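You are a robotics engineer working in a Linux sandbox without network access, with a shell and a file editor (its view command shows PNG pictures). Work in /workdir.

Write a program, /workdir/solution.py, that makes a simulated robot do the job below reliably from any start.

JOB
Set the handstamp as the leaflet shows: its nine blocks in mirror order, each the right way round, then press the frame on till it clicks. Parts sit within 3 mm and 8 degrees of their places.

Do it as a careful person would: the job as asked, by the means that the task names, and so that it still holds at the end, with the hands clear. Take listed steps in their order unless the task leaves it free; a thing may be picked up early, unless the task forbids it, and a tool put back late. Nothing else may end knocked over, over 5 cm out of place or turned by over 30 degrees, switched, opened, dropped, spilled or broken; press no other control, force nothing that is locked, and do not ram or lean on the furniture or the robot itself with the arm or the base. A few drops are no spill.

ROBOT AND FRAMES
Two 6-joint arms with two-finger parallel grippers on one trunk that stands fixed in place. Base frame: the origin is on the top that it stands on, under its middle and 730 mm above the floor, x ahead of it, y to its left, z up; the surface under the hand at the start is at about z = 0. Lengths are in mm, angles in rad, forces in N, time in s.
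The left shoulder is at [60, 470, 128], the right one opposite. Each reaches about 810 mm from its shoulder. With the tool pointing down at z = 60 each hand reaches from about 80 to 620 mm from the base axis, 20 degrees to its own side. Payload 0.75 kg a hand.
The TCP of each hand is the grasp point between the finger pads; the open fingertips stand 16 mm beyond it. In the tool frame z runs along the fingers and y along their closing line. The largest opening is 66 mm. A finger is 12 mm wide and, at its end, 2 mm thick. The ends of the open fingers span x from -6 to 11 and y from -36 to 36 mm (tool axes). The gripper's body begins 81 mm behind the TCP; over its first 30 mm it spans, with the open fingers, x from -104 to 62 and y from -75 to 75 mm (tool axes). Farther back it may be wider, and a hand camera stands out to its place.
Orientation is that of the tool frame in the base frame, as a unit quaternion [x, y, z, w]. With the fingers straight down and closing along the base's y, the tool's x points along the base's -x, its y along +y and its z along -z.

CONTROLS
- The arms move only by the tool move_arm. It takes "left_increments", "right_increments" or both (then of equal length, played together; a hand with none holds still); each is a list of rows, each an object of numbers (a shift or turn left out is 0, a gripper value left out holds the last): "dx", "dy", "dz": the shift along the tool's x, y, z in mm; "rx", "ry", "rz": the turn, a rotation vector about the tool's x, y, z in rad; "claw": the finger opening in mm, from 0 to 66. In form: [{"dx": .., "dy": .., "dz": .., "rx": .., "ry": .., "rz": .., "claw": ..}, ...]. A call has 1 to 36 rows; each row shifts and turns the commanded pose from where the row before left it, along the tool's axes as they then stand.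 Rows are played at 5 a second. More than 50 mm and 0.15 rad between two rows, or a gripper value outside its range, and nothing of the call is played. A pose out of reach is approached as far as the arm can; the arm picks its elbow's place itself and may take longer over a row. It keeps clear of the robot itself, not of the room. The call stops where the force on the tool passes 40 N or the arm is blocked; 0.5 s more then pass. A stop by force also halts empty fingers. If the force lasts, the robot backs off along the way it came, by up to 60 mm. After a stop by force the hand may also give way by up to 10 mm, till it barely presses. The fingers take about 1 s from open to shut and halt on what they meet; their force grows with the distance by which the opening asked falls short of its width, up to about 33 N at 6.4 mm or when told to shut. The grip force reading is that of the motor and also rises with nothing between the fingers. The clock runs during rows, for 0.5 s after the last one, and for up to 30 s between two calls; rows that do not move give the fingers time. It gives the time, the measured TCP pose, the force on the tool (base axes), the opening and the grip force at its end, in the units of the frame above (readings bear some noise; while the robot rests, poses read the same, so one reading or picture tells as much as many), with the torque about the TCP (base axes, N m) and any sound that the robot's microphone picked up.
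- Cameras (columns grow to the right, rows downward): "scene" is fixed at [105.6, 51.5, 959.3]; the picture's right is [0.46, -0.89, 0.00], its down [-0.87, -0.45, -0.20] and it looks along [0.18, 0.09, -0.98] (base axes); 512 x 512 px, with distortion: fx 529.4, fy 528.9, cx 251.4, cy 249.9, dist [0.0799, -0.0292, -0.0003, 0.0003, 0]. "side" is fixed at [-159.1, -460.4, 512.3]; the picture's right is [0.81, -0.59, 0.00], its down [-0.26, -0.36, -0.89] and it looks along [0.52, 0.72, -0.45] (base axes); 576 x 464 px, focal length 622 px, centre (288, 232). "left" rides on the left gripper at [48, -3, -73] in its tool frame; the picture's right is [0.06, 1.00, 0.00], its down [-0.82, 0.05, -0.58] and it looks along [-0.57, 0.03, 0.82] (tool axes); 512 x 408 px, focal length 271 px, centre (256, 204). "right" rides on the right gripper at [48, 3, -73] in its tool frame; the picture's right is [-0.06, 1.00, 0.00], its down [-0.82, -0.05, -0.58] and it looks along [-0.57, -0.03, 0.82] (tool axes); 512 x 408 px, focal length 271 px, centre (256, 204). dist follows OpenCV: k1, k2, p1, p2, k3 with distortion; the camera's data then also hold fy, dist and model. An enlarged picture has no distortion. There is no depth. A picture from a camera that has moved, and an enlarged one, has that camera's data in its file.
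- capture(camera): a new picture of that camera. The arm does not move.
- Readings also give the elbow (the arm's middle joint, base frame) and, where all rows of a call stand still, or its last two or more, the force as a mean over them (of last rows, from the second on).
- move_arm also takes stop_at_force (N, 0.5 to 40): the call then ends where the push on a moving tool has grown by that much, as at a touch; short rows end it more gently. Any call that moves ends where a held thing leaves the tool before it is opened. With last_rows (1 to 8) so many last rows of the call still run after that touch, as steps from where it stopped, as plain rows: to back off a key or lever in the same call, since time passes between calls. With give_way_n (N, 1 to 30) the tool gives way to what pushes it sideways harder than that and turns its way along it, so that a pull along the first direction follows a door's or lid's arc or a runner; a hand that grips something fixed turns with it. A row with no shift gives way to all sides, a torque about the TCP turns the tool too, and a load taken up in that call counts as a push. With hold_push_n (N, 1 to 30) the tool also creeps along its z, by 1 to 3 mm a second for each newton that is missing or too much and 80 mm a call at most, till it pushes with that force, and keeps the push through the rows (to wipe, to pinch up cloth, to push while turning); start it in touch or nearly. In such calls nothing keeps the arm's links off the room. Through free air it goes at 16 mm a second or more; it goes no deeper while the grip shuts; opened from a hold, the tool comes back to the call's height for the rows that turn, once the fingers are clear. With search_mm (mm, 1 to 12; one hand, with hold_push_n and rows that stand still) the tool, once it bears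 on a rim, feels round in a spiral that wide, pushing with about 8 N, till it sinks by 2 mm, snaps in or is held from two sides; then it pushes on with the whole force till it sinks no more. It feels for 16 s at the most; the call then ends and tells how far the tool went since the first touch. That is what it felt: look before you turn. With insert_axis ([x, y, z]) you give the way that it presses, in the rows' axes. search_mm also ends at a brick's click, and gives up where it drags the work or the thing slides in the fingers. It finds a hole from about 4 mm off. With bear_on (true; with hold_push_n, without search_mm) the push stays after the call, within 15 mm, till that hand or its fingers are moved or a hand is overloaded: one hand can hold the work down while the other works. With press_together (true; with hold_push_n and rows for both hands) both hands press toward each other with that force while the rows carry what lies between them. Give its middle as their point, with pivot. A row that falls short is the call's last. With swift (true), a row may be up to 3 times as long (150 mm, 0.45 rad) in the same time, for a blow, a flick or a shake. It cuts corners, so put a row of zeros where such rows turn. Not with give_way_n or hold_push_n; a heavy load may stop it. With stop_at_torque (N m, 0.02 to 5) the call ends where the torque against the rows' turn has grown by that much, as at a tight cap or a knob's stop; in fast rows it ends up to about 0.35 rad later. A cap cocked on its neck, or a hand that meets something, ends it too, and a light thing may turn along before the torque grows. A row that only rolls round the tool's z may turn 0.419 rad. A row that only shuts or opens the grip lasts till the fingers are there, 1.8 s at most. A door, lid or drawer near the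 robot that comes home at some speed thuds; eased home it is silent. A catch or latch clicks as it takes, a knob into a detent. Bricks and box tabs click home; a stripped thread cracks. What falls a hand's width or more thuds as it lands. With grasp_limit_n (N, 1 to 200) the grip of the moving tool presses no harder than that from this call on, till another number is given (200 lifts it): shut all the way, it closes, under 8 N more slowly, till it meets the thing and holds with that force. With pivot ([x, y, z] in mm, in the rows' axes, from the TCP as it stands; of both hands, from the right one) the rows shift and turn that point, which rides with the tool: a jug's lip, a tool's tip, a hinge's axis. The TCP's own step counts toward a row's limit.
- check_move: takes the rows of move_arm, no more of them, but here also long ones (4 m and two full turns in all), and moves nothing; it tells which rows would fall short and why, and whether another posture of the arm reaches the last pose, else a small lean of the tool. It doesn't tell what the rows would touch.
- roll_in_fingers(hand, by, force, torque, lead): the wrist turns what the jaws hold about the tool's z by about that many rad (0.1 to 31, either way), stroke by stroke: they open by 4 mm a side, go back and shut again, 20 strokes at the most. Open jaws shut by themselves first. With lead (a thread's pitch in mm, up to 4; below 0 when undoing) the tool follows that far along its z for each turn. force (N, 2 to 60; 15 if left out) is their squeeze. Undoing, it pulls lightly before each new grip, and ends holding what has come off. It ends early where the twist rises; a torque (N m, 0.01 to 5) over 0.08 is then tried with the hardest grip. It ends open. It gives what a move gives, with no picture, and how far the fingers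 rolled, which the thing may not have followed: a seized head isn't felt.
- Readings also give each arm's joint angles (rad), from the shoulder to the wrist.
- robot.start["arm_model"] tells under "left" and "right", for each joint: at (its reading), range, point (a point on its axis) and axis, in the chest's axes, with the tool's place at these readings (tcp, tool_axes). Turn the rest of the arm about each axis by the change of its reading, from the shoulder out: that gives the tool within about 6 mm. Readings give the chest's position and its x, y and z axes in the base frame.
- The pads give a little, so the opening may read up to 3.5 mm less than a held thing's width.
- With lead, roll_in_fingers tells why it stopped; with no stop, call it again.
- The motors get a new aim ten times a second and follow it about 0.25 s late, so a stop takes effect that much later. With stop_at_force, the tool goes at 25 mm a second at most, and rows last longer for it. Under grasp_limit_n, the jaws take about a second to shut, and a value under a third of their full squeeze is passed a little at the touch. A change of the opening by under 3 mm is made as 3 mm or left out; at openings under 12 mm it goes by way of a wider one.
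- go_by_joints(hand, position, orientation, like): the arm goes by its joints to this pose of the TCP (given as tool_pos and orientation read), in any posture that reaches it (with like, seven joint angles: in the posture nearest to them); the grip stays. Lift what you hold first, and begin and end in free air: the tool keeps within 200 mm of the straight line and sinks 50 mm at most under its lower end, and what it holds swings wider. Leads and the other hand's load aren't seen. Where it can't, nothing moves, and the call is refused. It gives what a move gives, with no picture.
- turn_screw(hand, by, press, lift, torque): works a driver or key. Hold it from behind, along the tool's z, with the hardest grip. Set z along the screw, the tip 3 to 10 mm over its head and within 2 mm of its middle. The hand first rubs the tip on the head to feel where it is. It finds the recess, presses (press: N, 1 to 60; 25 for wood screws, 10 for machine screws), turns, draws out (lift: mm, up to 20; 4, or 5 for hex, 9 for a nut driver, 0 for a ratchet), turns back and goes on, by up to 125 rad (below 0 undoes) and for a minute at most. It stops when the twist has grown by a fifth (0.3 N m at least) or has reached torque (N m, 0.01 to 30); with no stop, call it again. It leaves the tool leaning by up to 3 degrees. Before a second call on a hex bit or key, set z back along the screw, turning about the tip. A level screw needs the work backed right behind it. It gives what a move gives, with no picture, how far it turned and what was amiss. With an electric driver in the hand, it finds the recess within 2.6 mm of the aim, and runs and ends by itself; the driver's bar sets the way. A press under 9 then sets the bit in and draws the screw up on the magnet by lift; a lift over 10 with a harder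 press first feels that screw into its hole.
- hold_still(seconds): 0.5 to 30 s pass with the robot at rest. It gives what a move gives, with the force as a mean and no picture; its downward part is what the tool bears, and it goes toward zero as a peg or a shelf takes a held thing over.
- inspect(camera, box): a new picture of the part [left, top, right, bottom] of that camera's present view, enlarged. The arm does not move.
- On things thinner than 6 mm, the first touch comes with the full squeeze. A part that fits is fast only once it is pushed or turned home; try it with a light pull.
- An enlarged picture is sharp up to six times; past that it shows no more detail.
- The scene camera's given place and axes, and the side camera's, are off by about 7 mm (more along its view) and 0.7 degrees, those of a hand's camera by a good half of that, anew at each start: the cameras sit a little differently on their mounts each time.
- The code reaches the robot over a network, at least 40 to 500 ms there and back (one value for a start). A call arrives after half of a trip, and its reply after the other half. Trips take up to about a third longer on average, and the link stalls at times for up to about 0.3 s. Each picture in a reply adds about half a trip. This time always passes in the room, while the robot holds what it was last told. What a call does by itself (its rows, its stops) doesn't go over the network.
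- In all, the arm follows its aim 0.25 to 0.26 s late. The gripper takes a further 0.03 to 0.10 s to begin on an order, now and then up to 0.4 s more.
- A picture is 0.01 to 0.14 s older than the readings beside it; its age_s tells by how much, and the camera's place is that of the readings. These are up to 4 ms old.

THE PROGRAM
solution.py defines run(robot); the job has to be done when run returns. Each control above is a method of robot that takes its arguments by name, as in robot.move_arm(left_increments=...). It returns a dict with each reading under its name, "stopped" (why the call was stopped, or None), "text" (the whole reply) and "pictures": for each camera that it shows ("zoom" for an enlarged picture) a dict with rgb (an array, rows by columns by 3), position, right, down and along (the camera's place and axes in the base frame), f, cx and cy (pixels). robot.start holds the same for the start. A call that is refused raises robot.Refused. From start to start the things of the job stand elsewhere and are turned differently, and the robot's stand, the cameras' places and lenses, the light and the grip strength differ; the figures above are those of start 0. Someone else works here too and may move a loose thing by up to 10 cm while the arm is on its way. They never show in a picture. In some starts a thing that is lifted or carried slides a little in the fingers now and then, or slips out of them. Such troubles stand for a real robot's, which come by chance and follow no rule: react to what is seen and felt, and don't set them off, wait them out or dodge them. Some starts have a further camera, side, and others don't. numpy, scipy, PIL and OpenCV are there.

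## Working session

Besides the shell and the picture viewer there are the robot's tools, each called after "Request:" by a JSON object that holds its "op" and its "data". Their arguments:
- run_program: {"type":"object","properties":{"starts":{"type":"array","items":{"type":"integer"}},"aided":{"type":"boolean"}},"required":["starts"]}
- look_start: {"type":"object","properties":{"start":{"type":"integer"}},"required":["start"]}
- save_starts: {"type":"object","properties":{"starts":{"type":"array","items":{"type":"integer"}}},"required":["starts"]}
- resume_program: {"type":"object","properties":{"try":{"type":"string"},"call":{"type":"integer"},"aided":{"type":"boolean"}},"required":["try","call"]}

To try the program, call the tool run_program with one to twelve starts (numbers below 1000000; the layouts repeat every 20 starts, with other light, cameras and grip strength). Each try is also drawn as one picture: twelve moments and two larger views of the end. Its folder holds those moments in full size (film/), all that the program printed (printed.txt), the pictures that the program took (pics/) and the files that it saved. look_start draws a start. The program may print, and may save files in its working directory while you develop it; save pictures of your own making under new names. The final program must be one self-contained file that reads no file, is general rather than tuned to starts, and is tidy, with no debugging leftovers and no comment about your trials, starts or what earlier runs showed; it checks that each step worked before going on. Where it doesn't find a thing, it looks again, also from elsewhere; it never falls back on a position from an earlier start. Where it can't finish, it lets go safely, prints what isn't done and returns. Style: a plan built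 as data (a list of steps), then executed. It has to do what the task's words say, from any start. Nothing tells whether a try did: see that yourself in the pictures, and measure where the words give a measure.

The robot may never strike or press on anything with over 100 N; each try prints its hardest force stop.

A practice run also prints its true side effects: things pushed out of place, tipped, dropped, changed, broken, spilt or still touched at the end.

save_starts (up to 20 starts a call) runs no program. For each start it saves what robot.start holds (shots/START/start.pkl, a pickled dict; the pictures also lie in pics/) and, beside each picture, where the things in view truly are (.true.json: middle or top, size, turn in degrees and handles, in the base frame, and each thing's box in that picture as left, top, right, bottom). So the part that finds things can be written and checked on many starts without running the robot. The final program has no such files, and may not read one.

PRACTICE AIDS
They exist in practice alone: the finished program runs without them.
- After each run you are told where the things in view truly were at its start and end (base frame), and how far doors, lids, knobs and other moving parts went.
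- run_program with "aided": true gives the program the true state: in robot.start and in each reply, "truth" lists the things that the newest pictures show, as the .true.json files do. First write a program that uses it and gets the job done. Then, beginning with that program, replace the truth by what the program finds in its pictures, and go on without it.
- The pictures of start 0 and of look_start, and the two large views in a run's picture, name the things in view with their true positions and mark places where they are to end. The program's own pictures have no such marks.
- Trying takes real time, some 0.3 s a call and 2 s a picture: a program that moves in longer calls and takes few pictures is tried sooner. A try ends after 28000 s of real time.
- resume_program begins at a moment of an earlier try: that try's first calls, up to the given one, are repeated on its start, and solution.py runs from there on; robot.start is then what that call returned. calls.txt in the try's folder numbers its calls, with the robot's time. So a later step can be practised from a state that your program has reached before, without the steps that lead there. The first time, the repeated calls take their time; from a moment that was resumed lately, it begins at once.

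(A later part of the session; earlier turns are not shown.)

```bash
cd /workdir && cat src/c_fit.py src/d_arm.py
```

```text
# ---------------------------------------------------------------- pictures and model fitting


class Shot:
    """A picture without distortion, its camera, and the solids that are known to block its view."""

    def __init__(self, picture):
        self.image = np.asarray(picture["rgb"], np.float32)
        axes = np.c_[picture["right"], picture["down"], picture["along"]]
        self.pose = pose(picture["position"], Rotation.from_matrix(axes).as_matrix())
        self.f, self.centre = picture["f"], np.array([picture["cx"], picture["cy"]])
        self.size = np.array(self.image.shape[1::-1])
        self.screens = []

    @property
    def eye(self):
        return self.pose[:3, 3]

    def pixel(self, points):
        local = apply(inv(self.pose), points)
        return self.f * local[..., :2] / np.maximum(local[..., 2:], 1.0) + self.centre

    def on_plane(self, pixels, T):
        """Where the rays of these pixels meet the xy plane of pose T, in T's axes."""
        flat = (np.asarray(pixels, float) - self.centre) / self.f
        rays = np.concatenate([flat, np.ones_like(flat[..., :1])], -1) @ (T[:3, :3].T @ self.pose[:3, :3]).T
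        eye = apply(inv(T), self.eye)
        return eye - rays * (eye[2] / rays[..., 2:])

    def at_level(self, T, z):
        """The level pose at this height that shows in the same place as T."""
        return shift(*self.on_plane(self.pixel(T[:3, 3]), shift(z=z))[:2], z) @ spin(yaw_of(T))

    def shows(self, pixels, margin=0.0):
        return ((pixels > margin) & (pixels < self.size - margin)).all(-1)

    def scale(self, point):
        """Pixels to the mm at that point."""
        return self.f / max(apply(inv(self.pose), point)[2], 1.0)

    def read(self, pixels, image=None):
        pixels = (pixels - 0.5).astype(np.float32)
        return cv2.remap(self.image if image is None else image, pixels[..., 0], pixels[..., 1],
                         cv2.INTER_LINEAR, borderMode=cv2.BORDER_REPLICATE)

    def recoloured(self, image):
        other = copy.copy(self)
        other.image = image
        return other

    def hues(self):
        """The picture without its light and shade."""
        return self.recoloured(100 * (self.image + 12) / (self.image[..., :1] + 12))

    def flatten(self, T, xs, ys, image=None):
        """The picture laid on the xy plane of pose T, indexed [x, y], and where it shows that plane."""
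        pixels = self.pixel(apply(T, grid(xs, ys, [0]))).reshape(len(xs), len(ys), 2)
        return self.read(pixels, image), self.shows(pixels)


def redness(rgb):
    log = np.log(rgb + 12.0)
    return log[..., 0] - 2 * log[..., 1] + log[..., 2]


def contrast(slope, cue, colour):
    """How strong an edge is, given the slope of the colour from its inside to its outside."""
    strength = np.where(cue.any(-1), -(slope * cue).sum(-1), np.linalg.norm(slope, axis=-1))
    return np.maximum(strength, 0) / (colour.mean(-1) + 25)


def edges_in_view(shot, model, T, screens=(), margin=3.0):
    """The model's edge points that the picture should show, with their outward ways in the picture."""
    edges, eye = model.edges.copy(), apply(inv(T), shot.eye)
    sight = unit(eye - edges["at"])
    fa, fb = (sight * edges["a"]).sum(1), (sight * edges["b"]).sum(1)
    outline, crease = fa * fb < 0, (fa > 0) & (fb > 0)
    edges["weight"] *= np.where(outline, 1.0, crease * edges["crease"])
    edges["cue"][crease] = ANY
    outward = unit(edges["a"] * abs(fb)[:, None] + edges["b"] * abs(fa)[:, None])
    keep = (edges["weight"] > 0) & ~hidden(eye, edges["at"], placed(np.eye(4), model.solids, -0.05))
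    edges["at"] += edges["rounding"][:, None] * (outward - edges["a"] - edges["b"])
    points = apply(T, edges["at"])
    pixels = shot.pixel(points)
    keep &= shot.shows(pixels, margin) & ~hidden(shot.eye, points, [*shot.screens, *screens])
    edges, points, pixels, outward = edges[keep], points[keep], pixels[keep], outward[keep]
    along = shot.pixel(points + 0.5 * edges["way"] @ T[:3, :3].T) - pixels
    across = unit(along[:, ::-1] * (-1, 1))
    flip = ((shot.pixel(points + 0.5 * outward @ T[:3, :3].T) - pixels) * across).sum(1) < 0
    across[flip] *= -1
    keep = np.linalg.norm(along, axis=1) > 0.08 * shot.scale(apply(T, model.middle))
    return edges[keep], pixels[keep], along[keep], across[keep]


class Sighting:
    """For each edge point in view, the strongest few edges of the picture within reach (mm) of it."""

    def __init__(self, shot, model, T, screens, reach):
        self.shot = shot
        self.edges, self.pixels, along, self.across = edges_in_view(shot, model, T, screens)
        if not len(self.edges):
            return
        depth = apply(inv(shot.pose) @ T, self.edges["at"])[:, 2]
        self.scale = shot.f / depth
        scale = np.median(self.scale)
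        steps = span(np.ceil(reach * scale) + 5, 0.5)
        lines = self.pixels[:, None] + self.across[:, None] * steps[:, None]
        colour = np.mean([shot.read(lines + t * along[:, None]) for t in span(1, 0.5)], 0)
        slope = 2 * gaussian_filter1d(colour, 1.5, axis=1, order=1)
        strength = contrast(slope, self.edges["cue"][:, None], colour)
        if model.blend:
            strength = gaussian_filter1d(strength, 2 * max(model.blend * scale, 1.0), axis=1)
        before, here, after = strength[:, :-2], strength[:, 1:-1], strength[:, 2:]
        peaks = np.where((here > before) & (here >= after) & (abs(steps[1:-1]) < steps[-1] - 2), here, 0)
        exact = steps[1:-1] + 0.25 * (before - after) / np.minimum(before - 2 * here + after, -1e-9)
        best = np.argsort(-peaks, axis=1)[:, :4]
        self.offsets, peaks = np.take_along_axis(exact, best, 1), np.take_along_axis(peaks, best, 1)
        relative = peaks / (peaks[:, :1] + 1e-9)
        self.trust = ((peaks - 0.008) / (peaks + 0.03)).clip(0) * np.sqrt(relative)

    def misses(self, T, width):
        """Each point's distance (mm) to its likeliest edge, and the trust in that match."""
        moved = ((self.shot.pixel(apply(T, self.edges["at"])) - self.pixels) * self.across).sum(1)
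        miss = (self.offsets - moved[:, None]) / self.scale[:, None]
        width = np.maximum(width, 0.6 / self.scale)[:, None]
        trust = self.trust / (1 + (miss / width) ** 2) ** 2
        rows, best = np.arange(len(miss)), trust.argmax(1)
        return miss[rows, best], trust[rows, best]

    def rates(self, T, middle):
        """How far each point moves across its edge (mm) for a shift and a turn of the part."""
        camera = inv(self.shot.pose) @ T
        local = apply(camera, self.edges["at"])
        way = np.c_[self.across, -(self.across * local[:, :2]).sum(1) / local[:, 2]] @ camera[:3, :3]
        return np.c_[way, np.cross(self.edges["at"] - middle, way)]


class Fit:
    """A fitted pose, the share of its edge points that were found, and their number."""

    def __init__(self, T, found=0.0, count=0, red=0.0):
        self.pose, self.found, self.count, self.red = T, found, count, red


def fit(shots, model, guess, slack, reaches, screens=(), start=None, middle=None):
    """Fits the model's pose to the pictures.

    slack holds how far it may plausibly lie from the guess: along and about the model's x, y and z.
    """
    middle = model.middle if middle is None else np.array(middle, float)
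    stiffness = np.diag(1 / np.square(slack))
    T = guess if start is None else start
    for reach in reaches:
        sightings = [s for s in (Sighting(shot, model, T, screens, reach) for shot in shots) if len(s.edges)]
        if not sightings:
            return Fit(guess)
        for width in reach * np.array([0.8, 0.6, 0.45, 0.35]):
            off = inv(T) @ guess
            normal, pull = stiffness.copy(), stiffness @ np.r_[apply(off, middle) - middle, rotvec(off)]
            for s in sightings:
                miss, trust = s.misses(T, width)
                rates = s.rates(T, middle)
                weight = trust * s.edges["weight"] / (0.15 ** 2 + (0.5 / s.scale) ** 2 + (0.3 * width) ** 2)
                normal += rates.T @ (rates * weight[:, None])
                pull += rates.T @ (weight * miss)
            step = np.linalg.solve(normal, pull)
            T = T @ pose(step[:3]) @ about(middle, step[3:])
    found = np.concatenate([s.misses(T, 0.3)[1] for s in sightings]) > 0.15
    red = (np.concatenate([s.edges["cue"] for s in sightings]) == RED).all(1)
    return Fit(T, found.mean(), int(found.sum()), found[red].mean() if red.any() else 0.0)


def edge_scores(shot, model, poses, moves, screens, blur, most):
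    """How well the model's edges show at each of these poses, moved in each of these ways."""
    sigma = max(blur * shot.scale(apply(poses[0], model.middle)), 0.8)
    smooth = cv2.GaussianBlur(shot.image, (0, 0), sigma)
    by_row, by_column = (g * sigma for g in np.gradient(smooth, axis=(0, 1)))
    scores = np.zeros((len(poses), len(moves)))
    for T, row in zip(poses, scores):
        edges, _, _, across = edges_in_view(shot, model, T, screens)
        some = np.linspace(0, len(edges) - 1, min(most, len(edges))).astype(int)
        edges, across = edges[some], across[some].astype(np.float32)
        for part in np.array_split(np.arange(len(moves)), len(moves) // 1500 + 1) if len(edges) else ():
            pixels = shot.pixel(apply(T, edges["at"]) + moves[part, None])
            slope = shot.read(pixels, by_column) * across[:, :1] + shot.read(pixels, by_row) * across[:, 1:]
            strength = contrast(slope, edges["cue"].astype(np.float32), shot.read(pixels, smooth))
            row[part] = (strength / (strength + 0.08) * shot.shows(pixels)).mean(1)
    return scores


def sweep(shots, model, guess, shifts, turns=(0.0,), screens=(), blur=0.6, most=260, axis=UP):
    """Of the guess shifted and turned in all these ways (in its own axes), the pose that fits best."""
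    poses, moves = [guess @ about(model.middle, np.multiply(axis, turn)) for turn in turns], shifts @ guess[:3, :3].T
    scores = sum(edge_scores(shot, model, poses, moves, screens, blur, most) for shot in shots)
    turn, move = np.unravel_index(scores.argmax(), scores.shape)
    return pose(moves[move]) @ poses[turn]
# ---------------------------------------------------------------- the robot


class Link:
    """Calls the robot's controls, and keeps the newest readings and all that was heard."""

    def __init__(self, robot):
        self.robot, self.readings, self.sounds = robot, robot.start, ""

    def call(self, control, **arguments):
        self.readings = getattr(self.robot, control)(**arguments)
        self.sounds += str(self.readings.get("heard", ""))
        return self.readings


class Camera:
    def __init__(self, robot, name):
        self.robot, self.name = robot, name
        self.first = Shot(robot.start["pictures"][name])

    def take(self, points=None, at=None):
        """A picture of the whole view, or an enlarged one of these points for the camera at that pose."""
        view = copy.copy(self.first)
        view.pose = view.pose if at is None else at
        pixels = np.array([(0, 0), view.size]) if points is None else view.pixel(points).clip(0, view.size)
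        low, high = pixels.min(0), pixels.max(0)
        size = np.round(view.size * ((high - low + 6) / view.size).max().clip(0.17, 1.0))
        corner = np.round((low + high - size) / 2).clip(0, view.size - size)
        box = [int(v) for v in (*corner, *(corner + size))]
        return Shot(self.robot.inspect(camera=self.name, box=box)["pictures"]["zoom"])


class Chain:
    """The kinematics of one arm."""

    JOINTS = [0, 1, 3, 4, 5, 6]
    SWING = 1.324   # how far inward the first joint may aim, so that the arm keeps clear of the trunk

    def __init__(self, start, side):
        model = start["arm_model"][side]
        chest = pose(start["chest position"], np.transpose(start["chest axes"]))
        self.zero, self.limits = (np.array(model[key])[self.JOINTS] for key in ("at", "range"))
        self.points = apply(chest, model["point"])[self.JOINTS]
        self.axes = unit(np.array(model["axis"])[self.JOINTS] @ chest[:3, :3].T)
        self.tool = chest @ pose(model["tcp"], Rotation.from_matrix(np.transpose(model["tool_axes"])).as_matrix())
        self.shoulder = self.points[1]

    def forward(self, joints):
        """The tool's pose, and its rates of shift and turn for each joint."""
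        T, axes, points = np.eye(4), [], []
        for axis, point, turn in zip(self.axes, self.points, Rotation.from_rotvec(
                self.axes * (joints - self.zero)[:, None]).as_matrix()):
            axes.append(T[:3, :3] @ axis)
            points.append(apply(T, point))
            T = T @ pose(point - turn @ point, turn)
        T = T @ self.tool
        return T, np.vstack([np.cross(axes, T[:3, 3] - points).T, np.transpose(axes)])

    def inverse(self, goal, joints):
        """The joints nearest to the given ones that reach the goal, or None."""
        for _ in range(40):
            T, rates = self.forward(joints)
            step = np.linalg.lstsq(rates, gap(T, goal), rcond=None)[0]
            joints = joints + step * min(1.0, 0.3 / (abs(step).max() + 1e-12))
            joints[2] = max(joints[2], 0.1)
            if abs(step).max() < 1e-6:
                return joints
        return None

    def allows(self, joints, margin):
        room = np.ptp(self.limits, axis=1) / 2 - margin
        return joints is not None and (abs(joints - self.limits.mean(1)) < room).all()

    def posture(self, goal, margin=0.04):
        """The joints for a hand that points about downward, or None where the arm cannot stand so."""
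        out = goal[:2, 3] - self.shoulder[:2]
        joints = self.inverse(goal, np.array([np.arctan2(out[1], out[0]) * self.axes[0, 2], 0.3, 1.0, 0, 1.8, 0]))
        if joints is None:
            return None
        joints[5] = wrap(joints[5])
        return joints if self.allows(joints, margin) and joints[2] > 10 * margin else None

    def solve(self, goal, joints):
        """The joints for the goal, the short way round if the wrist's range has room for that."""
        near = self.inverse(goal, joints)
        joints = near if self.allows(near, -0.01) else self.posture(goal, 0.0)
        if joints is None:
            raise Setback("a place is out of reach")
        return np.r_[min(joints[0], self.SWING), joints[1:]]

    def drawn_in(self, goal, joints):
        """The goal, drawn toward the shoulder by as little as it takes to keep the elbow bent."""
        for inward in np.arange(0, 41, 5):
            nearer = pose(inward * unit(self.shoulder - goal[:3, 3])) @ goal
            bent = self.inverse(nearer, joints)
            if bent is not None and bent[2] > 0.3:
                return nearer
        return goal

    def eased(self, goal, pivot):
        """The goal, leaning about this point of the tool by as little as the first joint's swing calls for."""
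        for lean in np.arange(0, 0.07, 0.005):
            leaning = about(apply(goal, pivot), (0, lean, 0)) @ goal
            joints = self.posture(leaning, 0.0)
            if joints is None or joints[0] < self.SWING:
                break
        return leaning


class Arm:
    """One arm with its gripper and camera.

    Each joint follows its command only once that leads by some amount, which differs with the
    direction. The arm learns these leads as it moves, and adds them to its commands.
    """

    SIDEWAYS = np.array([True, False, False, True, False, True])

    def __init__(self, link, side):
        self.link, self.side = link, side
        self.camera = Camera(link.robot, side)
        # The given kinematics go with the readings; the others, and the camera's mount, are corrected from pictures.
        self.given, self.chain = Chain(link.readings, side), Chain(link.readings, side)
        self.mount = inv(self.tool_as_read) @ self.camera.first.pose
        slack, sag = np.array([4, 18, 10, 5, 7, 5]) / 1000, np.array([0, 14, 8, 0, 0, 0]) / 1000
        self.leads = np.array([-slack - sag, slack - sag])
        self.command, self.aimed = None, None

    def reading(self, name):
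        return self.link.readings[f"{self.side}_{name}"]

    @property
    def opening(self):
        return self.reading("grip_width")

    @property
    def push(self):
        return self.reading("ft_force")[2]

    @property
    def tool_as_read(self):
        return pose(self.reading("tool_pos"), Rotation.from_quat(self.reading("orientation")).as_matrix())

    @property
    def joints(self):
        """The joint angles, made finer with the help of the tool's pose."""
        joints = np.array(self.reading("joint angles"))[Chain.JOINTS]
        T, rates = self.given.forward(joints)
        weight = np.repeat([0.015, 1.0], 3)
        return joints + np.linalg.lstsq(np.vstack([rates * weight[:, None], np.eye(6)]),
                                        np.r_[gap(T, self.tool_as_read) * weight, np.zeros(6)], rcond=None)[0]

    @property
    def tool(self):
        return self.chain.forward(self.joints)[0]

    def look(self, points=None):
        shot = self.camera.take(points, self.tool @ self.mount)
        shot.pose, shot.screens = self.tool @ self.mount, placed(self.tool, finger_solids(self.opening), 0.7)
        return shot

    def true_up(self, seen, known):
        """Corrects the joints' zeros by a thing of known pose; gives the pose at which it shows then."""
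        tool, rates = self.chain.forward(self.joints)
        doubt, spread = np.array([12, 12, 1.5, 0.012, 0.012, 0.01]), np.array([8, 8, 12, 35, 35, 90]) / 1000
        self.chain.zero -= np.linalg.lstsq(
            np.vstack([rates / doubt[:, None], np.diag(1 / spread)]),
            np.r_[gap(tool, known @ inv(seen) @ tool) / doubt, np.zeros(6)], rcond=None)[0]
        return self.tool @ inv(tool) @ seen

    def anchor(self, lift=0.0):
        """Sets the command outright, so that it is known again."""
        self.command = shift(z=lift) @ self.tool_as_read
        self.link.call("go_by_joints", hand=self.side, position=self.command[:3, 3].tolist(),
                       orientation=Rotation.from_matrix(self.command[:3, :3]).as_quat().tolist())

    def play(self, commands, claw=None, **options):
        """Commands these poses, a row for each where the limits allow; tells whether all were in reach."""
        rows = []
        for goal in commands:
            way = gap(self.command, goal)
            for left in range(int(max(norm(way[:3]) / 48, norm(way[3:]) / 0.145)) + 1, 0, -1):
                step = inv(self.command) @ goal
                # The robot takes shifts to a tenth of a mm and turns to a hundredth of a degree.
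                move, turn = np.round(step[:3, 3] / left, 1), np.radians(np.round(np.degrees(rotvec(step) / left), 2))
                rows.append(dict(zip(("dx", "dy", "dz", "rx", "ry", "rz"), np.r_[move, turn].tolist())))
                self.command = self.command @ pose(move, rot(turn))
        if claw is not None:
            rows[0]["claw"] = float(claw)
        for first in range(0, len(rows), 36):
            reply = self.link.call("move_arm", **{f"{self.side}_increments": rows[first:first + 36]}, **options)
            if reply["stopped"] or "out of reach" in reply["text"]:
                self.anchor(10)
                if reply["stopped"]:
                    raise Stopped(reply["stopped"])
                return False
        return True

    def lead(self, ways):
        return self.leads.mean(0) + ways * (self.leads[1] - self.leads[0]) / 2

    def follow(self, path, claw=None, gain=0.6):
        """Moves the joints along a path. Those that move the tool sideways are left free of pull at its end."""
        ways = np.sign(np.diff(path, axis=0)) * (np.ptp(path, axis=0) > 0.0015)
        commands = [path[0] + self.lead(0.8 * ways[0])]
        commands += [joints + self.lead(way) for joints, way in zip(path[1:], ways)]
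        commands += [commands[-1], path[-1] + self.lead(ways[-1] * ~self.SIDEWAYS)]
        self.aimed = path[-1]
        if not self.play([self.given.forward(c)[0] for c in commands], claw):
            return False
        miss = (path[-1] - self.joints).clip(-0.015, 0.015)
        for joint in np.flatnonzero(ways[-1] * (path[-1] - path[0]) > 0.004):
            self.leads[int(ways[-1, joint] > 0), joint] += gain * miss[joint]
        return True

    def move(self, goal, claw=None, pace=35.0, learn=True):
        """Goes in a straight line to the goal, by so many mm a row."""
        first, start = self.joints, self.tool
        goal = self.chain.drawn_in(goal, first)
        last = self.chain.solve(goal, first)
        way = goal[:3, 3] - start[:3, 3]
        count = int(1.3 * max(norm(way) / pace, abs(last - first)[[0, 5]].sum() / 0.14)) + 2
        path = [first]
        for t in np.arange(1, count) / count:
            t -= 0.3 * np.sin(2 * np.pi * t) / (2 * np.pi)
            between = first + t * (last - first)
            T = pose(start[:3, 3] + t * way, self.chain.forward(between)[0][:3, :3])
            joints = self.chain.inverse(T, between)
            path.append(between if joints is None else joints)
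        return self.follow(np.array(path + [last]), claw, 0.6 * learn)

    def approach(self, goal, height=10.0, side=(0, 1, 0)):
        """Comes down onto the goal a little from one side, with every joint arriving the same way each time."""
        last, above, below = (self.chain.solve(shift(z=z) @ goal, self.joints) for z in (0, height, -5))
        toward_side = side @ self.chain.forward(last)[1][:3] > 10
        ways = np.where(self.SIDEWAYS, 1.0 - 2 * toward_side, np.sign(below - last))
        first = last - ways * np.maximum(ways * (last - above), 0.009)
        for _ in range(3):
            self.follow(np.linspace(self.joints, first, 4))
            if (ways * (last - self.joints)).min() > 0.003:
                break
        return self.follow(np.linspace(first, last, 5), gain=0.5)

    def sink(self, depth, pace=2.5):
        """Carries on straight down after an approach; tells whether nothing stopped it."""
        last = self.chain.solve(shift(z=-depth) @ self.chain.forward(self.aimed)[0], self.aimed)
        with contextlib.suppress(Stopped):
            return self.follow(np.linspace(self.aimed, last, int(depth / pace) + 2), gain=0.0)
        return False

    def rise(self, height, pace=8.0, learn=True):
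        return self.move(shift(z=height) @ self.tool, pace=pace, learn=learn)

    def grip(self, opening, force=200.0):
        with contextlib.suppress(Stopped):
            self.play([self.command] * 4, opening, grasp_limit_n=force)

    def find_fingers(self):
        """Corrects the camera's pose so that the fingers show where the readings put them."""
        shot = self.look(apply(self.tool, grid((-12, 14), (-30, 30), (-6, TIP_Z))))
        tool, model, shot.screens = self.tool, finger_model(self.opening), []
        rough = sweep([shot], model, tool, grid(span(14, 1), span(12, 1), span(14, 2)))
        seen = fit([shot], model, tool, (5, 5, 5, 0.007, 0.007, 0.007), (2.5, 1.5, 0.8, 0.5), start=rough)
        if seen.found > 0.8:
            self.mount = inv(seen.pose) @ shot.pose
        return seen.found > 0.8
```

```bash
cd /workdir && cat src/e_find.py src/g_plan.py
```

```text
# ---------------------------------------------------------------- finding the parts


def turned(xy, yaw):
    return xy @ rot((0, 0, yaw))[:2, :2]


def inside(xy, half):
    return (abs(xy[..., 0]) < half[0]) & (abs(xy[..., 1]) < half[1])


def likeliest(shot, image, plane, halves, marked, unmarked, count):
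    """The level poses at which the image is highest on a marked shape, compared to an unmarked one."""
    step = 2.0
    xs, ys = span(halves[0], step), span(halves[1], step)
    flat, seen = shot.flatten(plane, xs, ys, image)
    flat[~seen] = np.median(flat)
    xy, yaws = grid(span(110, step), span(110, step)).reshape(111, 111, 2), np.arange(60) * np.pi / 60
    best, best_yaw = np.full(flat.shape, -np.inf), np.zeros(flat.shape)
    for yaw in yaws:
        def mean(shape):
            mask = shape(turned(xy, yaw)).astype(np.float32)
            return cv2.filter2D(flat, -1, mask / mask.sum(), borderType=cv2.BORDER_REPLICATE)

        score = mean(marked) - np.max([mean(shape) for shape in unmarked], 0)
        best_yaw[score > best] = yaw
        best = np.maximum(best, score)
    poses = []
    for _ in range(count):
        i, j = np.unravel_index(best.argmax(), best.shape)
        poses.append(plane @ shift(xs[i], ys[j]) @ spin(best_yaw[i, j]))
        best[max(i - 15, 0):i + 16, max(j - 15, 0):j + 16] = -np.inf
    return poses


def beside(half, near, far):
    """The two strips along the long sides of a bar, and the two patches beyond its ends."""
    middle, width = (near + far) / 2, (far - near) / 2
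    strips = [lambda p, s=s: inside(p - (0, s * (half[1] + middle)), (half[0], width)) for s in (1, -1)]
    return strips, lambda p: inside(abs(p) - (half[0] + middle, 0), (width, half[1]))


def holder_candidates(shot):
    grey = np.log(shot.image[..., 2] + 12) - np.log(shot.image[..., 0] + 12) + 0.5 * np.log(shot.image[..., 2] + 12)
    strips, ends = beside(HOLDER, 3, 12)
    return likeliest(shot, grey, shift(280, 0, HOLDER_Z), (260, 360), lambda p: inside(p, HOLDER),
                     [lambda p: strips[0](p) | ends(p), lambda p: strips[1](p) | ends(p)], 4)


def frame_candidates(shot, plane, halves):
    dark = -np.log(shot.image[..., 0].clip(max=np.percentile(shot.image[..., 0], 45)) + 12)
    strips, ends = beside(FRAME, 2, 9)
    return likeliest(shot, dark, plane, halves, lambda p: inside(p, FRAME) & ~inside(p, WINDOW),
                     [lambda p, s=s: s(p) | ends(p) | inside(p, np.subtract(WINDOW, 3)) for s in strips], 4)


def standardised(rows):
    return unit(rows - rows.mean(-1, keepdims=True)).astype(np.float32)


class GlyphReader:
    """Finds upright blocks in a picture by the red glyphs on their pale tops."""

    STEP = 0.5

    def __init__(self):
        self.patch = grid(span(9, self.STEP), span(9, self.STEP))
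        self.patch = self.patch[np.linalg.norm(self.patch, axis=1) < 9]
        self.kinds = [(glyph, yaw) for glyph in GLYPHS for yaw in np.arange(72) * np.pi / 36]
        self.templates = standardised(np.array([
            (0.5 + (STROKE - stroke_distance(glyph, turned(self.patch, yaw))) / 0.8).clip(0, 1)
            for glyph, yaw in self.kinds]))

    def read(self, shot, plane, halves):
        """Each glyph's best (score, block pose) within so many mm of a pose at the height of the soles."""
        plane = plane @ shift(z=GLYPH_TOP - 0.4)
        xs, ys = span(halves[0] + 8, self.STEP), span(halves[1] + 8, self.STEP)
        log = np.log(shot.image + 12)
        red = np.minimum(redness(shot.image), 2 * (log[..., 0] - log[..., 1])).clip(0)
        flat, seen = shot.flatten(plane, xs, ys, red)
        if not seen.any():
            return {}
        blobs = cv2.GaussianBlur((flat - np.median(flat[seen]) - 0.2).clip(0) * seen, (0, 0), 4 / self.STEP,
                                 borderType=cv2.BORDER_CONSTANT)
        shifts, found = grid(span(4, 0.5), span(4, 0.5)), {}
        for i, j in peaks_of(blobs, 25, 0.012, 30):
            places = (xs[i], ys[j]) + shifts
            pixels = shot.pixel(apply(plane, np.pad(places[:, None] + self.patch, ((0, 0), (0, 0), (0, 1)))))
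            if not shot.shows(pixels[len(shifts) // 2]).all():
                continue
            scores = standardised(shot.read(pixels, red)) @ self.templates.T
            place, kind = np.unravel_index(scores.argmax(), scores.shape)
            glyph, yaw = self.kinds[kind]
            if scores.max() > found.get(glyph, (0.6,))[0]:
                found[glyph] = (scores.max(), plane @ shift(*places[place], 0.4 - GLYPH_TOP) @ spin(yaw))
        return found


def peaks_of(image, apart, least, most):
    """The places of the image's highest peaks."""
    peaks = np.argwhere((image == cv2.dilate(image, np.ones((apart, apart)))) & (image > least))
    return peaks[np.argsort(-image[tuple(peaks.T)])[:most]]


def fit_fallen(shot, guess, reach, yaws=(0.0,)):
    """The best fit of a block that lies on its side within reach of the guess. Red tells its head from its foot."""
    ends = [grid(x - FALLEN_MIDDLE + span(1, 0.5), span(5, 0.5), (4, 7, 10)) for x in (STEM[2] + 0.8, 2)]
    fits = []
    for model, yaw in itertools.product(fallen_models(PALE if guess[2, 3] < HOLDER_Z - 20 else ANY), yaws):
        rough = sweep([shot], model, guess @ spin(yaw), grid(span(reach, 1.25), span(reach, 1.25), [0]),
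                      span(0.3, 0.1), blur=0.8, most=100)
        seen = fit([shot], model, rough, (5, 5, 6, 0.003, 0.003, 0.15), (2, 1.3, 0.8, 0.5))
        head, foot = np.percentile(redness(shot.read(shot.pixel(apply(seen.pose, ends)))), 95, axis=1) > 0.5
        fits.append(Fit(seen.pose, seen.found * (seen.count > 35) + 0.1 * head - 0.2 * foot))
    return max(fits, key=lambda f: f.found)


class Bench:
    """Where the parts lie. Its finders take `look`, which gives a camera's picture of some points or of all."""

    def __init__(self, reader):
        self.reader = reader
        self.holder, self.frame, self.blocks, self.seated = None, None, {}, set()

    @property
    def board(self):
        return self.holder @ BOARD_ON_HOLDER

    def upright(self, apart_from):
        """The solids of the blocks that stand in the holder and on the board."""
        solids = placed(self.holder, [slab(STEM, 0, ROW_TOP, POCKET_X[glyph]) for glyph in self.seated])
        for glyph, T in self.blocks.items():
            solids += placed(T, BLOCK_SOLIDS) * (glyph != apart_from)
        return solids

    def obstacles(self, apart_from):
        """The solids that a hand has to keep clear of, with the space behind the board where the leaflet leans."""
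        solids = self.upright(apart_from) + placed(self.holder, HOLDER_SOLIDS + PIN_SOLIDS)
        solids += placed(self.board, [np.array([[0, -0.9, 0.43, -0.9 * (BOARD[1] + 25)]])])
        if self.frame is not None and apart_from != "frame":
            solids += placed(self.frame, FRAME_SOLIDS)
        return solids

    def in_pocket(self, glyph, T, within):
        off = inv(self.holder @ shift(POCKET_X.get(glyph, 1000))) @ T
        return norm(off[:2, 3]) < within and (abs(off[0, 0]) if glyph in SAME_BOTH_WAYS else off[0, 0]) > 0.96

    def row_is_in_place(self, look):
        return bool(self.seated) and any(self.in_pocket(glyph, T, 2.5) for glyph, T in self.read_row(look).items())

    def take_stock(self, look):
        """Finds the loose parts anew. A block counts as seated till it shows elsewhere."""
        self.blocks = self.find_blocks(look)
        self.seated -= {glyph for glyph, T in self.blocks.items() if not self.in_pocket(glyph, T, 6)}
        self.blocks = {glyph: T for glyph, T in self.blocks.items() if glyph not in self.seated}
        self.frame = self.find_frame(look)

    def find_holder(self, look):
        model, whole = holder_model(self.seated, PALE, pockets=False), look()

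        def colour(T, ys):
            patch, seen = whole.flatten(T @ shift(z=BOARD_Z - HOLDER_Z), span(300, 10), ys)
            return np.median(np.log(patch[seen] + 12), axis=0) if seen.any() else np.zeros(3)

        for guess in holder_candidates(whole):
            shot = look(around(guess, (105, 35)))
            rough = sweep([shot], model, guess, grid(span(8, 1), span(5, 1), (-20, 0, 20)), span(0.04, 0.02))
            seen = fit([shot], model, rough, (4, 4, 15, 0.01, 0.01, 0.04), (2, 1.2, 0.8))
            if seen.found > 0.8 and seen.count > 150:
                # The board reaches far out behind the holder only; in doubt, the holder faces the robot.
                T = shot.at_level(seen.pose, HOLDER_Z)
                return min((T, T @ spin(np.pi)), key=lambda way: norm(
                    colour(way, np.arange(75, 166, 10)) - colour(way, span(45, 5))) - 0.2 * way[0, 1])
        return None

    def in_row(self, shot, T):
        """Whether this block's top shows where that of a block in the row would."""
        top = shot.pixel(apply(T, (0, 0, GLYPH_TOP)))
        return inside(shot.on_plane(top, self.holder @ shift(z=ROW_TOP)), (PIN_X, POCKET[1] + 2))

    def read_row(self, look):
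        soles = self.holder @ shift(z=-POCKET[2])
        shot = look(around(soles, (95, 25), 0, GLYPH_TOP))
        return {glyph: T for glyph, (_, T) in self.reader.read(shot, soles, HOLDER).items() if self.in_row(shot, T)}

    def find_blocks(self, look):
        """The upright blocks on the holder and, piece by piece, on the board."""
        found, half, whole = {}, (84, 76), look()
        for x, y in grid(span(296, 148), (-65, 65)):
            tile = self.board @ shift(x, y)
            if not whole.shows(whole.pixel(around(tile, (50, 45)))).any():
                continue
            shot = look(around(tile, half, 0, GLYPH_TOP))
            for glyph, (score, T) in self.reader.read(shot, tile, half).items():
                if score > found.get(glyph, (0,))[0] and not self.in_row(shot, T):
                    found[glyph] = (score, T)
        return {**self.read_row(look), **{glyph: T for glyph, (_, T) in found.items()}}

    def find_fallen(self, look, before):
        """A block on its side. It is sought where the view differs from an earlier one and no block stands."""
        now, best, block = look(), 0.7, None
        change = cv2.GaussianBlur(abs(np.log(now.image + 12) - np.log(before.image + 12)).mean(-1), (0, 0), 3)
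        upright = placed(np.eye(4), self.upright(None), 2)
        for row, column in peaks_of(change, 11, 0.08, 40):
            guess = self.resting(now, shift(*now.on_plane((column, row), np.eye(4))))
            on_board = inside(apply(inv(self.board), guess[:3, 3]), BOARD)
            if on_board and not hidden(now.eye, guess[None, :3, 3], upright)[0]:
                shot = look(around(guess, (40, 40)))
                seen = fit_fallen(shot, guess, 12.5, np.arange(10) * np.pi / 5)
                score = seen.found + 0.5 * min(change[row, column], 0.4)
                if score > best:
                    best, block = score, self.resting(shot, seen.pose)
        return block

    def resting(self, shot, T):
        """The pose on the board that shows in the same place as T, or that on the holder if this is in the way."""
        low = shot.at_level(T, BOARD_Z)
        covered = inside(apply(inv(self.holder), low[:3, 3]), np.add(CRADLE, 5))
        return shot.at_level(T, HOLDER_Z) if covered else low

    def find_frame(self, look):
        """The frame, if it lies on the board."""
        model = frame_model()
        for guess in frame_candidates(look(), self.board @ shift(z=FRAME[2]), np.subtract(BOARD, 10)):
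            guess = at_height(guess, BOARD_Z)
            shot = look(around(guess, (105, 35)))
            rough = sweep([shot], model, guess, grid(span(12, 1), span(6, 1), [0]), span(0.06, 0.02))
            seen = fit([shot], model, rough, (4, 4, 3, 0.005, 0.005, 0.04), (2, 1.2, 0.8))
            if seen.found > 0.7 and seen.count > 350 and not inside(apply(inv(self.holder), seen.pose[:3, 3]), CRADLE):
                return shot.at_level(seen.pose, BOARD_Z)
        return None
# ---------------------------------------------------------------- the plan

PLAN = [
    ("get the hands ready", Job.prepare),
    ("find the holder and the parts", Job.survey),
    ("find the holder with each hand", Job.true_arms),
    *((f"set block {glyph}", Job.set_block, glyph) for glyph in TEXT),
    ("check the row", Job.check_row),
    ("lay the frame on", Job.lay_frame),
    ("press the frame till it clicks", Job.press_frame),
    ("check the stamp with the hands clear", Job.check_row),
]
TRIES = 5


def run(robot):
    """Goes through the plan; after a setback it looks again and takes up what is still to do."""
    job, setbacks = Job(robot), collections.Counter()
    while True:
        try:
            for title, step, *arguments in PLAN:
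                step(job, *arguments)
            print("The stamp is set and its frame has clicked on.")
            return
        except (Setback, robot.Refused) as trouble:
            print(f"{title}: {trouble}")
            setbacks[title] += 1
        try:
            job.let_go()
        except (Setback, robot.Refused) as trouble:
            print(f"letting go: {trouble}")
        if setbacks[title] >= TRIES:
            titles = [step[0] for step in PLAN]
            print("Not done: " + "; ".join(titles[titles.index(title):]))
            return
```

```bash
cd /workdir && sed -n 1,340p src/f_job.py
```

```text
# ---------------------------------------------------------------- the job

TRAVEL_Z = 135.0
PAD_X = 3.0
FINGERTIPS = np.array([PAD_X, 0, TIP_Z])
TURNS = (0.0, np.pi, np.pi / 2, -np.pi / 2)
PITCHES = (0.0, 0.2, -0.13, -0.26, 0.4)
LOOKOUTS = ((290, 90), (180, 160), (290, 260))   # on each arm's own side
FALLEN = "a fallen block"
FRAME_GRIPS = (-34, -42, -50, -26, 0, 25)   # best is where the camera looks straight down on the window's end


def pinch(x, height, yaw=0.0, pitch=0.0):
    """The tool's pose on a part, with the fingertips at this place of it; pitch leans it to its camera's side."""
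    height += 4 * abs(pitch)
    return shift(x, 0, height) @ spin(yaw) @ DOWNWARD @ pose(turn=rot((0, -pitch, 0))) @ pose(-FINGERTIPS)


# The hand as it takes a fallen block, and as it stands it up.
RIGHTING = (pinch(1.5, 2.5, 0, -0.55), pinch(0, 14, 0, 0.8))


def pitch_cost(pitch):
    """Leaning away from the camera is the worse, as it hides a block's side."""
    return 300 * pitch if pitch > 0 else -500 * pitch


def width_in(grip):
    """The width of a block's stem between the fingers."""
    return 2 * STEM[int(abs(grip[1, 1]) > 0.5)]


def aim(arm, part, relative, pivot=FINGERTIPS):
    """The reading at which the tool will stand so on a level part that it sees from its present pose.

    The tool truly leans against its reading, so the part seems to lean; the way to it is turned back by that.
    """
    here, wanted = arm.tool[:3, 3], part @ relative
    lean = rot(np.cross(part[:3, 2], UP))
    return arm.chain.eased(pose(here + lean @ (wanted[:3, 3] - here), wanted[:3, :3]), pivot)


def offset(T):
    return np.r_[T[:3, 3], rotvec(T)]


def strain(arm, tool):
    """What it costs the arm to come down to this pose: nothing while swing and elbow have room, inf out of reach."""
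    low, high = (arm.chain.posture(T) for T in (tool, at_height(tool, TRAVEL_Z)))
    if low is None or high is None or low[0] > Chain.SWING + 0.025:
        return np.inf
    return 8000 * max(low[0] + 0.012 - Chain.SWING, 0) + 1200 * max(0.9 - low[2], 0)


def reaches(arm, tool):
    return strain(arm, tool) < np.inf


def shortfall(room, wanted):
    """By how much the room falls short of what is wanted; inf where the hand would surely hit something."""
    return max(wanted - room, 0) if room > -3 else np.inf


def cheapest(options, otherwise):
    """Of options that begin with their cost, the rest of the best one."""
    best = min(options, key=lambda option: option[0], default=[np.inf])
    if best[0] == np.inf:
        raise Setback(otherwise)
    return best[1:]


class Job:
    def __init__(self, robot):
        self.link, self.reader = Link(robot), GlyphReader()
        self.arms = [Arm(self.link, side) for side in ("left", "right")]
        self.scene, self.bench = Camera(robot, "scene"), Bench(self.reader)
        self.first_view = None                  # the scene before anything was touched
        self.holder_for = {}                    # the holder's pose as each arm sees it
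        self.trued = {}                         # its pose on the bench and for the arm, when the arm was trued by it
        self.lost = set(self.arms)              # the arms that have to find the holder
        self.failures = collections.Counter()   # how often an arm has failed at a part
        self.blocked = []                       # grips to which the fingers did not get down
        self.working = None                     # the arm that is out over the board
        self.load = None                        # what that arm holds: a glyph, "frame" or FALLEN
        self.held = None                        # the pose of that part in the tool's axes
        self.taken_from = None                  # where that part lay
        self.laid = False                       # whether the frame lies on the holder

    @property
    def clicked(self):
        return self.laid and any(sound in self.link.sounds for sound in ("snap", "click"))

    # ------------------------------------------------------------ getting about

    def home(self, arm):
        return pose(arm.chain.shoulder + (240, 0, 110)) @ DOWNWARD

    def take_turn(self, arm):
        """Parks the arm that worked last, unless it is this one."""
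        if self.working not in (None, arm):
            self.lift(self.working)
            self.working.move(self.home(self.working))
        self.working = arm

    def lift(self, arm):
        if arm.tool[2, 3] < TRAVEL_Z - 10:
            arm.move(at_height(arm.tool, TRAVEL_Z), pace=15)

    def travel(self, arm, goal, claw=None):
        """Goes to the place above the goal, over the top of everything."""
        self.take_turn(arm)
        self.lift(arm)
        arm.move(at_height(goal, TRAVEL_Z), claw)

    def for_arm(self, arm, T):
        """Where this arm finds a pose that the scene camera gave."""
        return shift(*(self.holder_for[arm] - self.bench.holder)[:2, 3]) @ T if arm in self.holder_for else T

    def clearance(self, part, tool, opening):
        """How far the hand stays from other things; less where it has met something before."""
        met = sum(norm((tool - T)[:2, 3]) < 25 and abs(tool[:3, 1] @ T[:3, 1]) > 0.9 for T in self.blocked)
        room = room_at(apply(tool, hand_points(opening)), self.bench.obstacles(part)).min()
        return min(room, 3 if met else 30) - 2 * met

    # ------------------------------------------------------------ looking with the hand's camera

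    def search(self, what, find):
        """Looks for a thing with the hands' cameras from high up, one place after the other."""
        for (x, y), arm in itertools.product(LOOKOUTS, self.arms):
            self.take_turn(arm)
            self.lift(arm)
            arm.move(shift(x, y * np.sign(arm.chain.shoulder[1])) @ pinch(0, 225), claw=0)
            T = find(arm.look)
            if T is not None:
                return inv(self.for_arm(arm, np.eye(4))) @ T
        raise Setback(f"{what} is not found")

    def fit_holder(self, arm, guess, reach, rolls):
        """Finds the holder by its outline, then fits its pockets too, beginning at each of these rolls."""
        seated, shot, fits = self.bench.seated, arm.look(), []
        outline = holder_model(seated, PALE, pockets=False, sides=True, glyphs=seated)
        top, whole = holder_model(seated, PALE, pockets=False, glyphs=seated), holder_model(seated, glyphs=seated)
        shifts = grid(span(reach, 2), span(reach, 2), span(reach / 4, reach / 4))
        rough = sweep([shot.hues()], outline, guess, shifts, span(reach / 160, 0.04), blur=1.5, most=160)
        rough = fit([shot.hues()], outline, rough, (6, 6, 10, 1e-4, 0.06, 0.06), (8, 6, 4, 2, 1)).pose
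        shots = self.look_along(arm, rough, -10, ROW_TOP * bool(seated))
        hues = [piece.hues() for piece in shots]
        for roll in rolls:
            start = fit(hues, top, rough @ pose(turn=rot((roll, 0, 0))), (6, 6, 10, 1e-4, 0.05, 0.06), (4, 2, 1)).pose
            start = sweep([shot, *shots], whole, start, grid(span(reach / 2, 0.5), [0], [0]), blur=0.4)
            fits.append(fit(shots, whole, start, (6, 6, 10, 0.03, 0.03, 0.06), (2, 1.2, 0.7, 0.5)))
        best = max(f.found for f in fits)
        return next(f for f in fits if f.found > best - 0.05)

    def sight_holder(self, arm):
        """Corrects the arm's kinematics by the holder, seen first from across it and then along it."""
        holder, arm.chain.zero = self.bench.holder, arm.given.zero.copy()
        self.lost.add(arm)
        failures = self.failures[arm, "holder"]
        spots = sorted(grid(span(135, 15), (0, 15, 30)), key=lambda spot: abs(spot[0]) + 3 * spot[1])
        for yaw, reach, rolls in ((np.pi / 2, 40, span(0.15, 0.025)), (0, 8, sorted(span(0.16, 0.04), key=abs))):
            places = (at_height(holder @ shift(*spot) @ pinch(0, 0, yaw), TRAVEL_Z) for spot in spots)
            for place in [T for T in places if strain(arm, T) == 0][failures % 4:12:4]:
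                self.travel(arm, place, claw=66)
                seen = self.fit_holder(arm, holder, reach, rolls)
                if seen.found > (0.68 if self.bench.seated else 0.8) - 0.03 * failures:
                    break
            else:
                self.failures[arm, "holder"] += 1
                raise Setback(f"the {arm.side} camera does not find the holder")
            # From across, the holder's roll shows too poorly to be of use.
            roll = rotvec(inv(levelled(seen.pose)) @ seen.pose)[0] * bool(yaw)
            holder = arm.true_up(seen.pose @ pose(turn=rot((-roll, 0, 0))), self.bench.holder)
        self.holder_for[arm], self.trued[arm] = holder, (self.bench.holder, holder)
        self.lost.discard(arm)

    def sight_block(self, glyph, arm, guess, reach):
        """The pose of this block, if it shows within reach of the guess."""
        for half in (reach, reach + 15):
            shot = arm.look(around(guess, (half + 12,) * 2, 0, GLYPH_TOP))
            found = self.reader.read(shot, guess, (half + 5,) * 2)
            if glyph in found:
                break
        else:
            raise Setback(f"block {glyph} is not where it was")
        rough = found[glyph][1]
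        if glyph in SAME_BOTH_WAYS and rough[:3, 0] @ guess[:3, 0] < 0:
            rough = rough @ spin(np.pi)
        seen = fit([shot], block_model(glyph), rough, (5, 5, 10, 0.04, 0.04, 0.1), (2, 1.4, 0.9, 0.5),
                   placed(self.holder_for[arm], HOLDER_SOLIDS))
        if seen.red < 0.4:
            raise Setback(f"block {glyph} is not seen clearly")
        return seen.pose

    def sight_fallen(self, arm, guess, reach):
        """The pose of a fallen block, if it shows within reach of the guess."""
        seen = fit_fallen(arm.look(around(guess, (reach + 22,) * 2, 0, 15)), levelled(guess), reach)
        if seen.found < 0.55:
            raise Setback("the fallen block is not where it was")
        return seen.pose

    def sight_frame(self, arm, guess, reach):
        """The pose of the frame, if it shows within reach of the guess."""
        model, shot = frame_model(), arm.look(around(guess, np.add(FRAME, reach)))
        rough = sweep([shot], model, guess, grid(span(reach, reach / 15), span(reach, reach / 15), (-4, 0, 4)),
                      span(reach / 100, reach / 600), blur=max(0.6, reach / 25), most=160)
        seen = fit([shot], model, rough, (6, 6, 6, 0.02, 0.04, 0.05), (4, 3, 2, 1, 0.6))
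        if seen.found < 0.55:
            raise Setback("the frame is not where it was")
        return seen.pose

    def look_along(self, arm, part, low, high):
        """Enlarged pictures of a long part, piece by piece."""
        tool, cuts = inv(part) @ arm.tool, np.linspace(-92, 92, 4)
        if tool[0, 0] < -0.5:
            near = max(tool[0, 3] - 50, -85)
            cuts = near + (92 - near) * np.array([0, 0.25, 0.55, 1])
        return [arm.look(apply(part, grid((a, b), (-22, 22), (low, high)))) for a, b in zip(cuts, cuts[1:])]

    def gauge(self, arm, slid=False):
        """Measures how the part sits in the fingers, searching widely if it has slid or does not show as expected."""
        guess, frame = arm.tool @ self.held, self.load == "frame"
        if arm.opening < (28 if frame else 8):
            raise Setback("the part has slipped out of the fingers")
        if self.load == FALLEN:
            return
        model, closing = frame_model() if frame else block_model(self.load), inv(self.held)[:3, 1]
        model.middle = apply(inv(self.held), FINGERTIPS - 3 * UP)
        slack = np.r_[2 - abs(closing), 0.015 + 0.07 * abs(closing)]

        def measure(rough):
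            shots = self.look_along(arm, rough, -5, 15) if frame else [
                arm.look(around(rough, (16, 16), -4, GLYPH_TOP + 4))]
            return fit(shots, model, rough, slack, (3, 2, 1, 0.6, 0.4))

        seen = Fit(guess) if slid else measure(guess)
        if seen.found < 0.8:
            shot = arm.look(None if frame else around(guess, (22, 22), -10, GLYPH_TOP + 8))
            rough = sweep([shot], model, guess, grid(span(9, 0.6), [0], span(9, 0.6)) @ inv(self.held)[:3, :3].T,
                          span(0.5, 0.025 if frame else 0.05), axis=closing)
            seen = max(seen, measure(rough), key=lambda f: f.found)
        if seen.found < (0.68 if seen.red > 0.85 else 0.78):
            raise Setback("the part is not held as it should be")
        self.held = inv(arm.tool) @ seen.pose

    def sight_pocket(self, arm, search=0.0):
        """The held block's shift and turn from the mouth of its pocket."""
        holder, x, block = self.holder_for[arm], POCKET_X[self.load], arm.tool @ self.held
        model = holder_model(self.bench.seated, glyphs=[glyph for glyph in self.bench.seated if POCKET_X[glyph] < x])
        shot = arm.look(np.vstack([around(holder @ shift(x - 14), (24, 21)), around(block, (8, 10), 0, GLYPH_TOP)]))
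        seen = fit([shot], glyph_model(self.load), block, (3, 3, 0.01, 0.001, 0.001, 0.001), (3, 1.5, 0.8, 0.5))
        if seen.red < 0.6 or norm((seen.pose - block)[:3, 3]) > 0.45:
            raise Slid(f"block {self.load} has moved in the fingers")
        screens, starts, seen = placed(block, BLOCK_SOLIDS, 0.7), [holder], Fit(holder)
        if search:
            shifts = grid(span(search, 0.7), span(search, 0.7), span(4, 2))
            starts = [sweep([shot], model, holder, shifts, screens=screens), holder]
        for start in starts + [holder @ shift(*step) for step in grid(span(search + 2, 2), [0], (0, 3, -3))]:
            other = fit([shot], model, holder, (4, 4, 4, 0.02, 0.01, 0.03), (2, 1.2, 0.7, 0.5), screens, start, (x, 0, 0))
            seen = other if other.found > seen.found + 0.06 else seen
            if seen.found > 0.78:
                break
        if seen.found < 0.62:
            self.lost.add(arm)
            raise Setback(f"the {arm.side} camera does not find the pocket")
        self.holder_for[arm] = seen.pose
        return offset(inv(seen.pose @ shift(x)) @ block)

    def is_seated(self, arm, glyph):
        """Looks from above whether the block stands down in its pocket, and notes that."""
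        soles = self.holder_for[arm] @ shift(POCKET_X[glyph], 0, -POCKET[2])
        top = shift(z=GLYPH_TOP)
        off = offset(inv(soles @ top) @ self.sight_block(glyph, arm, soles, 8) @ top)
        # One that stands higher shows farther from the camera, which is surer than its measured height.
        eye = (inv(soles @ top) @ arm.tool @ arm.mount)[:3, 3]
        shows_at = off[:2] + (off - np.r_[eye, 0, 0, 0])[:2] * off[2] / (eye[2] - off[2])
        if norm(shows_at) < 4.5 and shows_at @ unit(eye[:2]) > -2.5 and off[2] < 7 and abs(off[5]) < 0.14:
            self.bench.seated.add(glyph)
            del self.bench.blocks[glyph]
        return glyph in self.bench.seated

    def sight_row(self, arm, shots, search, screens=()):
        """Finds the holder by the row of blocks in it."""
        holder, model, seen = self.holder_for[arm], row_model(), Fit(None)
        across = span(max(search, 2.1), 0.7)
        for heights in (span(4, 2) if search else [0], [-3], [3]):
            rough = sweep([shots[1]], model, holder, grid(across, across, heights), span(0.02, 0.02), screens)
            other = fit(shots, model, holder, (4, 4, 3, 0.005, 0.01, 0.03), (2, 1.2, 0.7, 0.5), screens, rough)
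            seen = other if other.red > seen.red + 0.03 else seen
            if seen.red > 0.78:
                break
        if seen.red < 0.5:
            self.lost.add(arm)
            raise Setback(f"the {arm.side} camera does not find the row of blocks")
        self.holder_for[arm] = seen.pose

    def sight_window(self, arm, way, search=0.0):
        """The held frame's shift and turn from the top of the holder."""
        frame = arm.tool @ self.held
        shots = self.look_along(arm, self.holder_for[arm] @ way, 5, 30 + 5 * search)
        seen = fit(shots, frame_model(), frame, (1, 1, 1, 0.003, 0.03, 0.02), (1.2, 0.7, 0.5),
                   placed(self.holder_for[arm], ROW_SOLIDS, 0.7))
        if seen.found < 0.75 or norm(gap(frame, seen.pose)[3:]) > 0.03:
            raise Slid("the frame has moved in the fingers")
        self.held = inv(arm.tool) @ seen.pose
        self.sight_row(arm, shots, search, placed(seen.pose, FRAME_SOLIDS, 0.3))
        off = offset(inv(self.holder_for[arm] @ way) @ seen.pose)
        # At the top of the row it is the higher end that counts, as that is where the frame catches.
        off[2] += WINDOW[0] * abs(off[4]) * (off[2] > ROW_TOP / 2)
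        return off

    def sight_stamp(self, arm, way, search):
        """Finds the row, and looks whether the frame lies down round it."""
        shots = self.look_along(arm, self.holder_for[arm] @ way, 0, 20)
        self.sight_row(arm, shots, search)
        rest = self.holder_for[arm] @ way @ shift(z=FRAME_REST)
        seen = fit(shots, frame_model(), rest, (2, 2, 2, 0.01, 0.01, 0.02), (3, 2, 1, 0.6),
                   placed(self.holder_for[arm], ROW_SOLIDS, 0.7))
        self.laid = seen.found > 0.7 and norm((seen.pose - rest)[:3, 3]) < 5
        if not self.laid:
            raise Setback("the frame does not lie on the holder")

    # ------------------------------------------------------------ choosing arms, grips and places

    def setting_costs(self, arm, glyph):
        """The pitches with which this arm can bring a block to its pocket, and what each costs."""
        pocket = self.holder_for[arm] @ shift(POCKET_X[glyph])
        costs = {pitch: strain(arm, pocket @ pinch(0, 12, 0, pitch)) for pitch in PITCHES}
        return {pitch: cost + pitch_cost(pitch) + 300 * self.failures[arm, glyph]
                for pitch, cost in costs.items() if cost < np.inf}

    def plan_block(self, glyph):
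        """The arm, the block's pose and the grip on it, and whether they take it straight to its pocket."""
        ways, options = [self.bench.blocks[glyph] @ spin(yaw) for yaw in TURNS[:1 + (glyph in SAME_BOTH_WAYS)]], []
        for arm in self.arms:
            setting = self.setting_costs(arm, glyph)
            for block, yaw, pitch in itertools.product(ways, TURNS[::len(ways)], PITCHES):
                direct = yaw == 0 and pitch in setting
                cost = setting[pitch] if direct else 450 + 200 * (yaw in TURNS[2:]) + pitch_cost(pitch)
                cost += strain(arm, self.for_arm(arm, block) @ pinch(0, 12, yaw, pitch))
```

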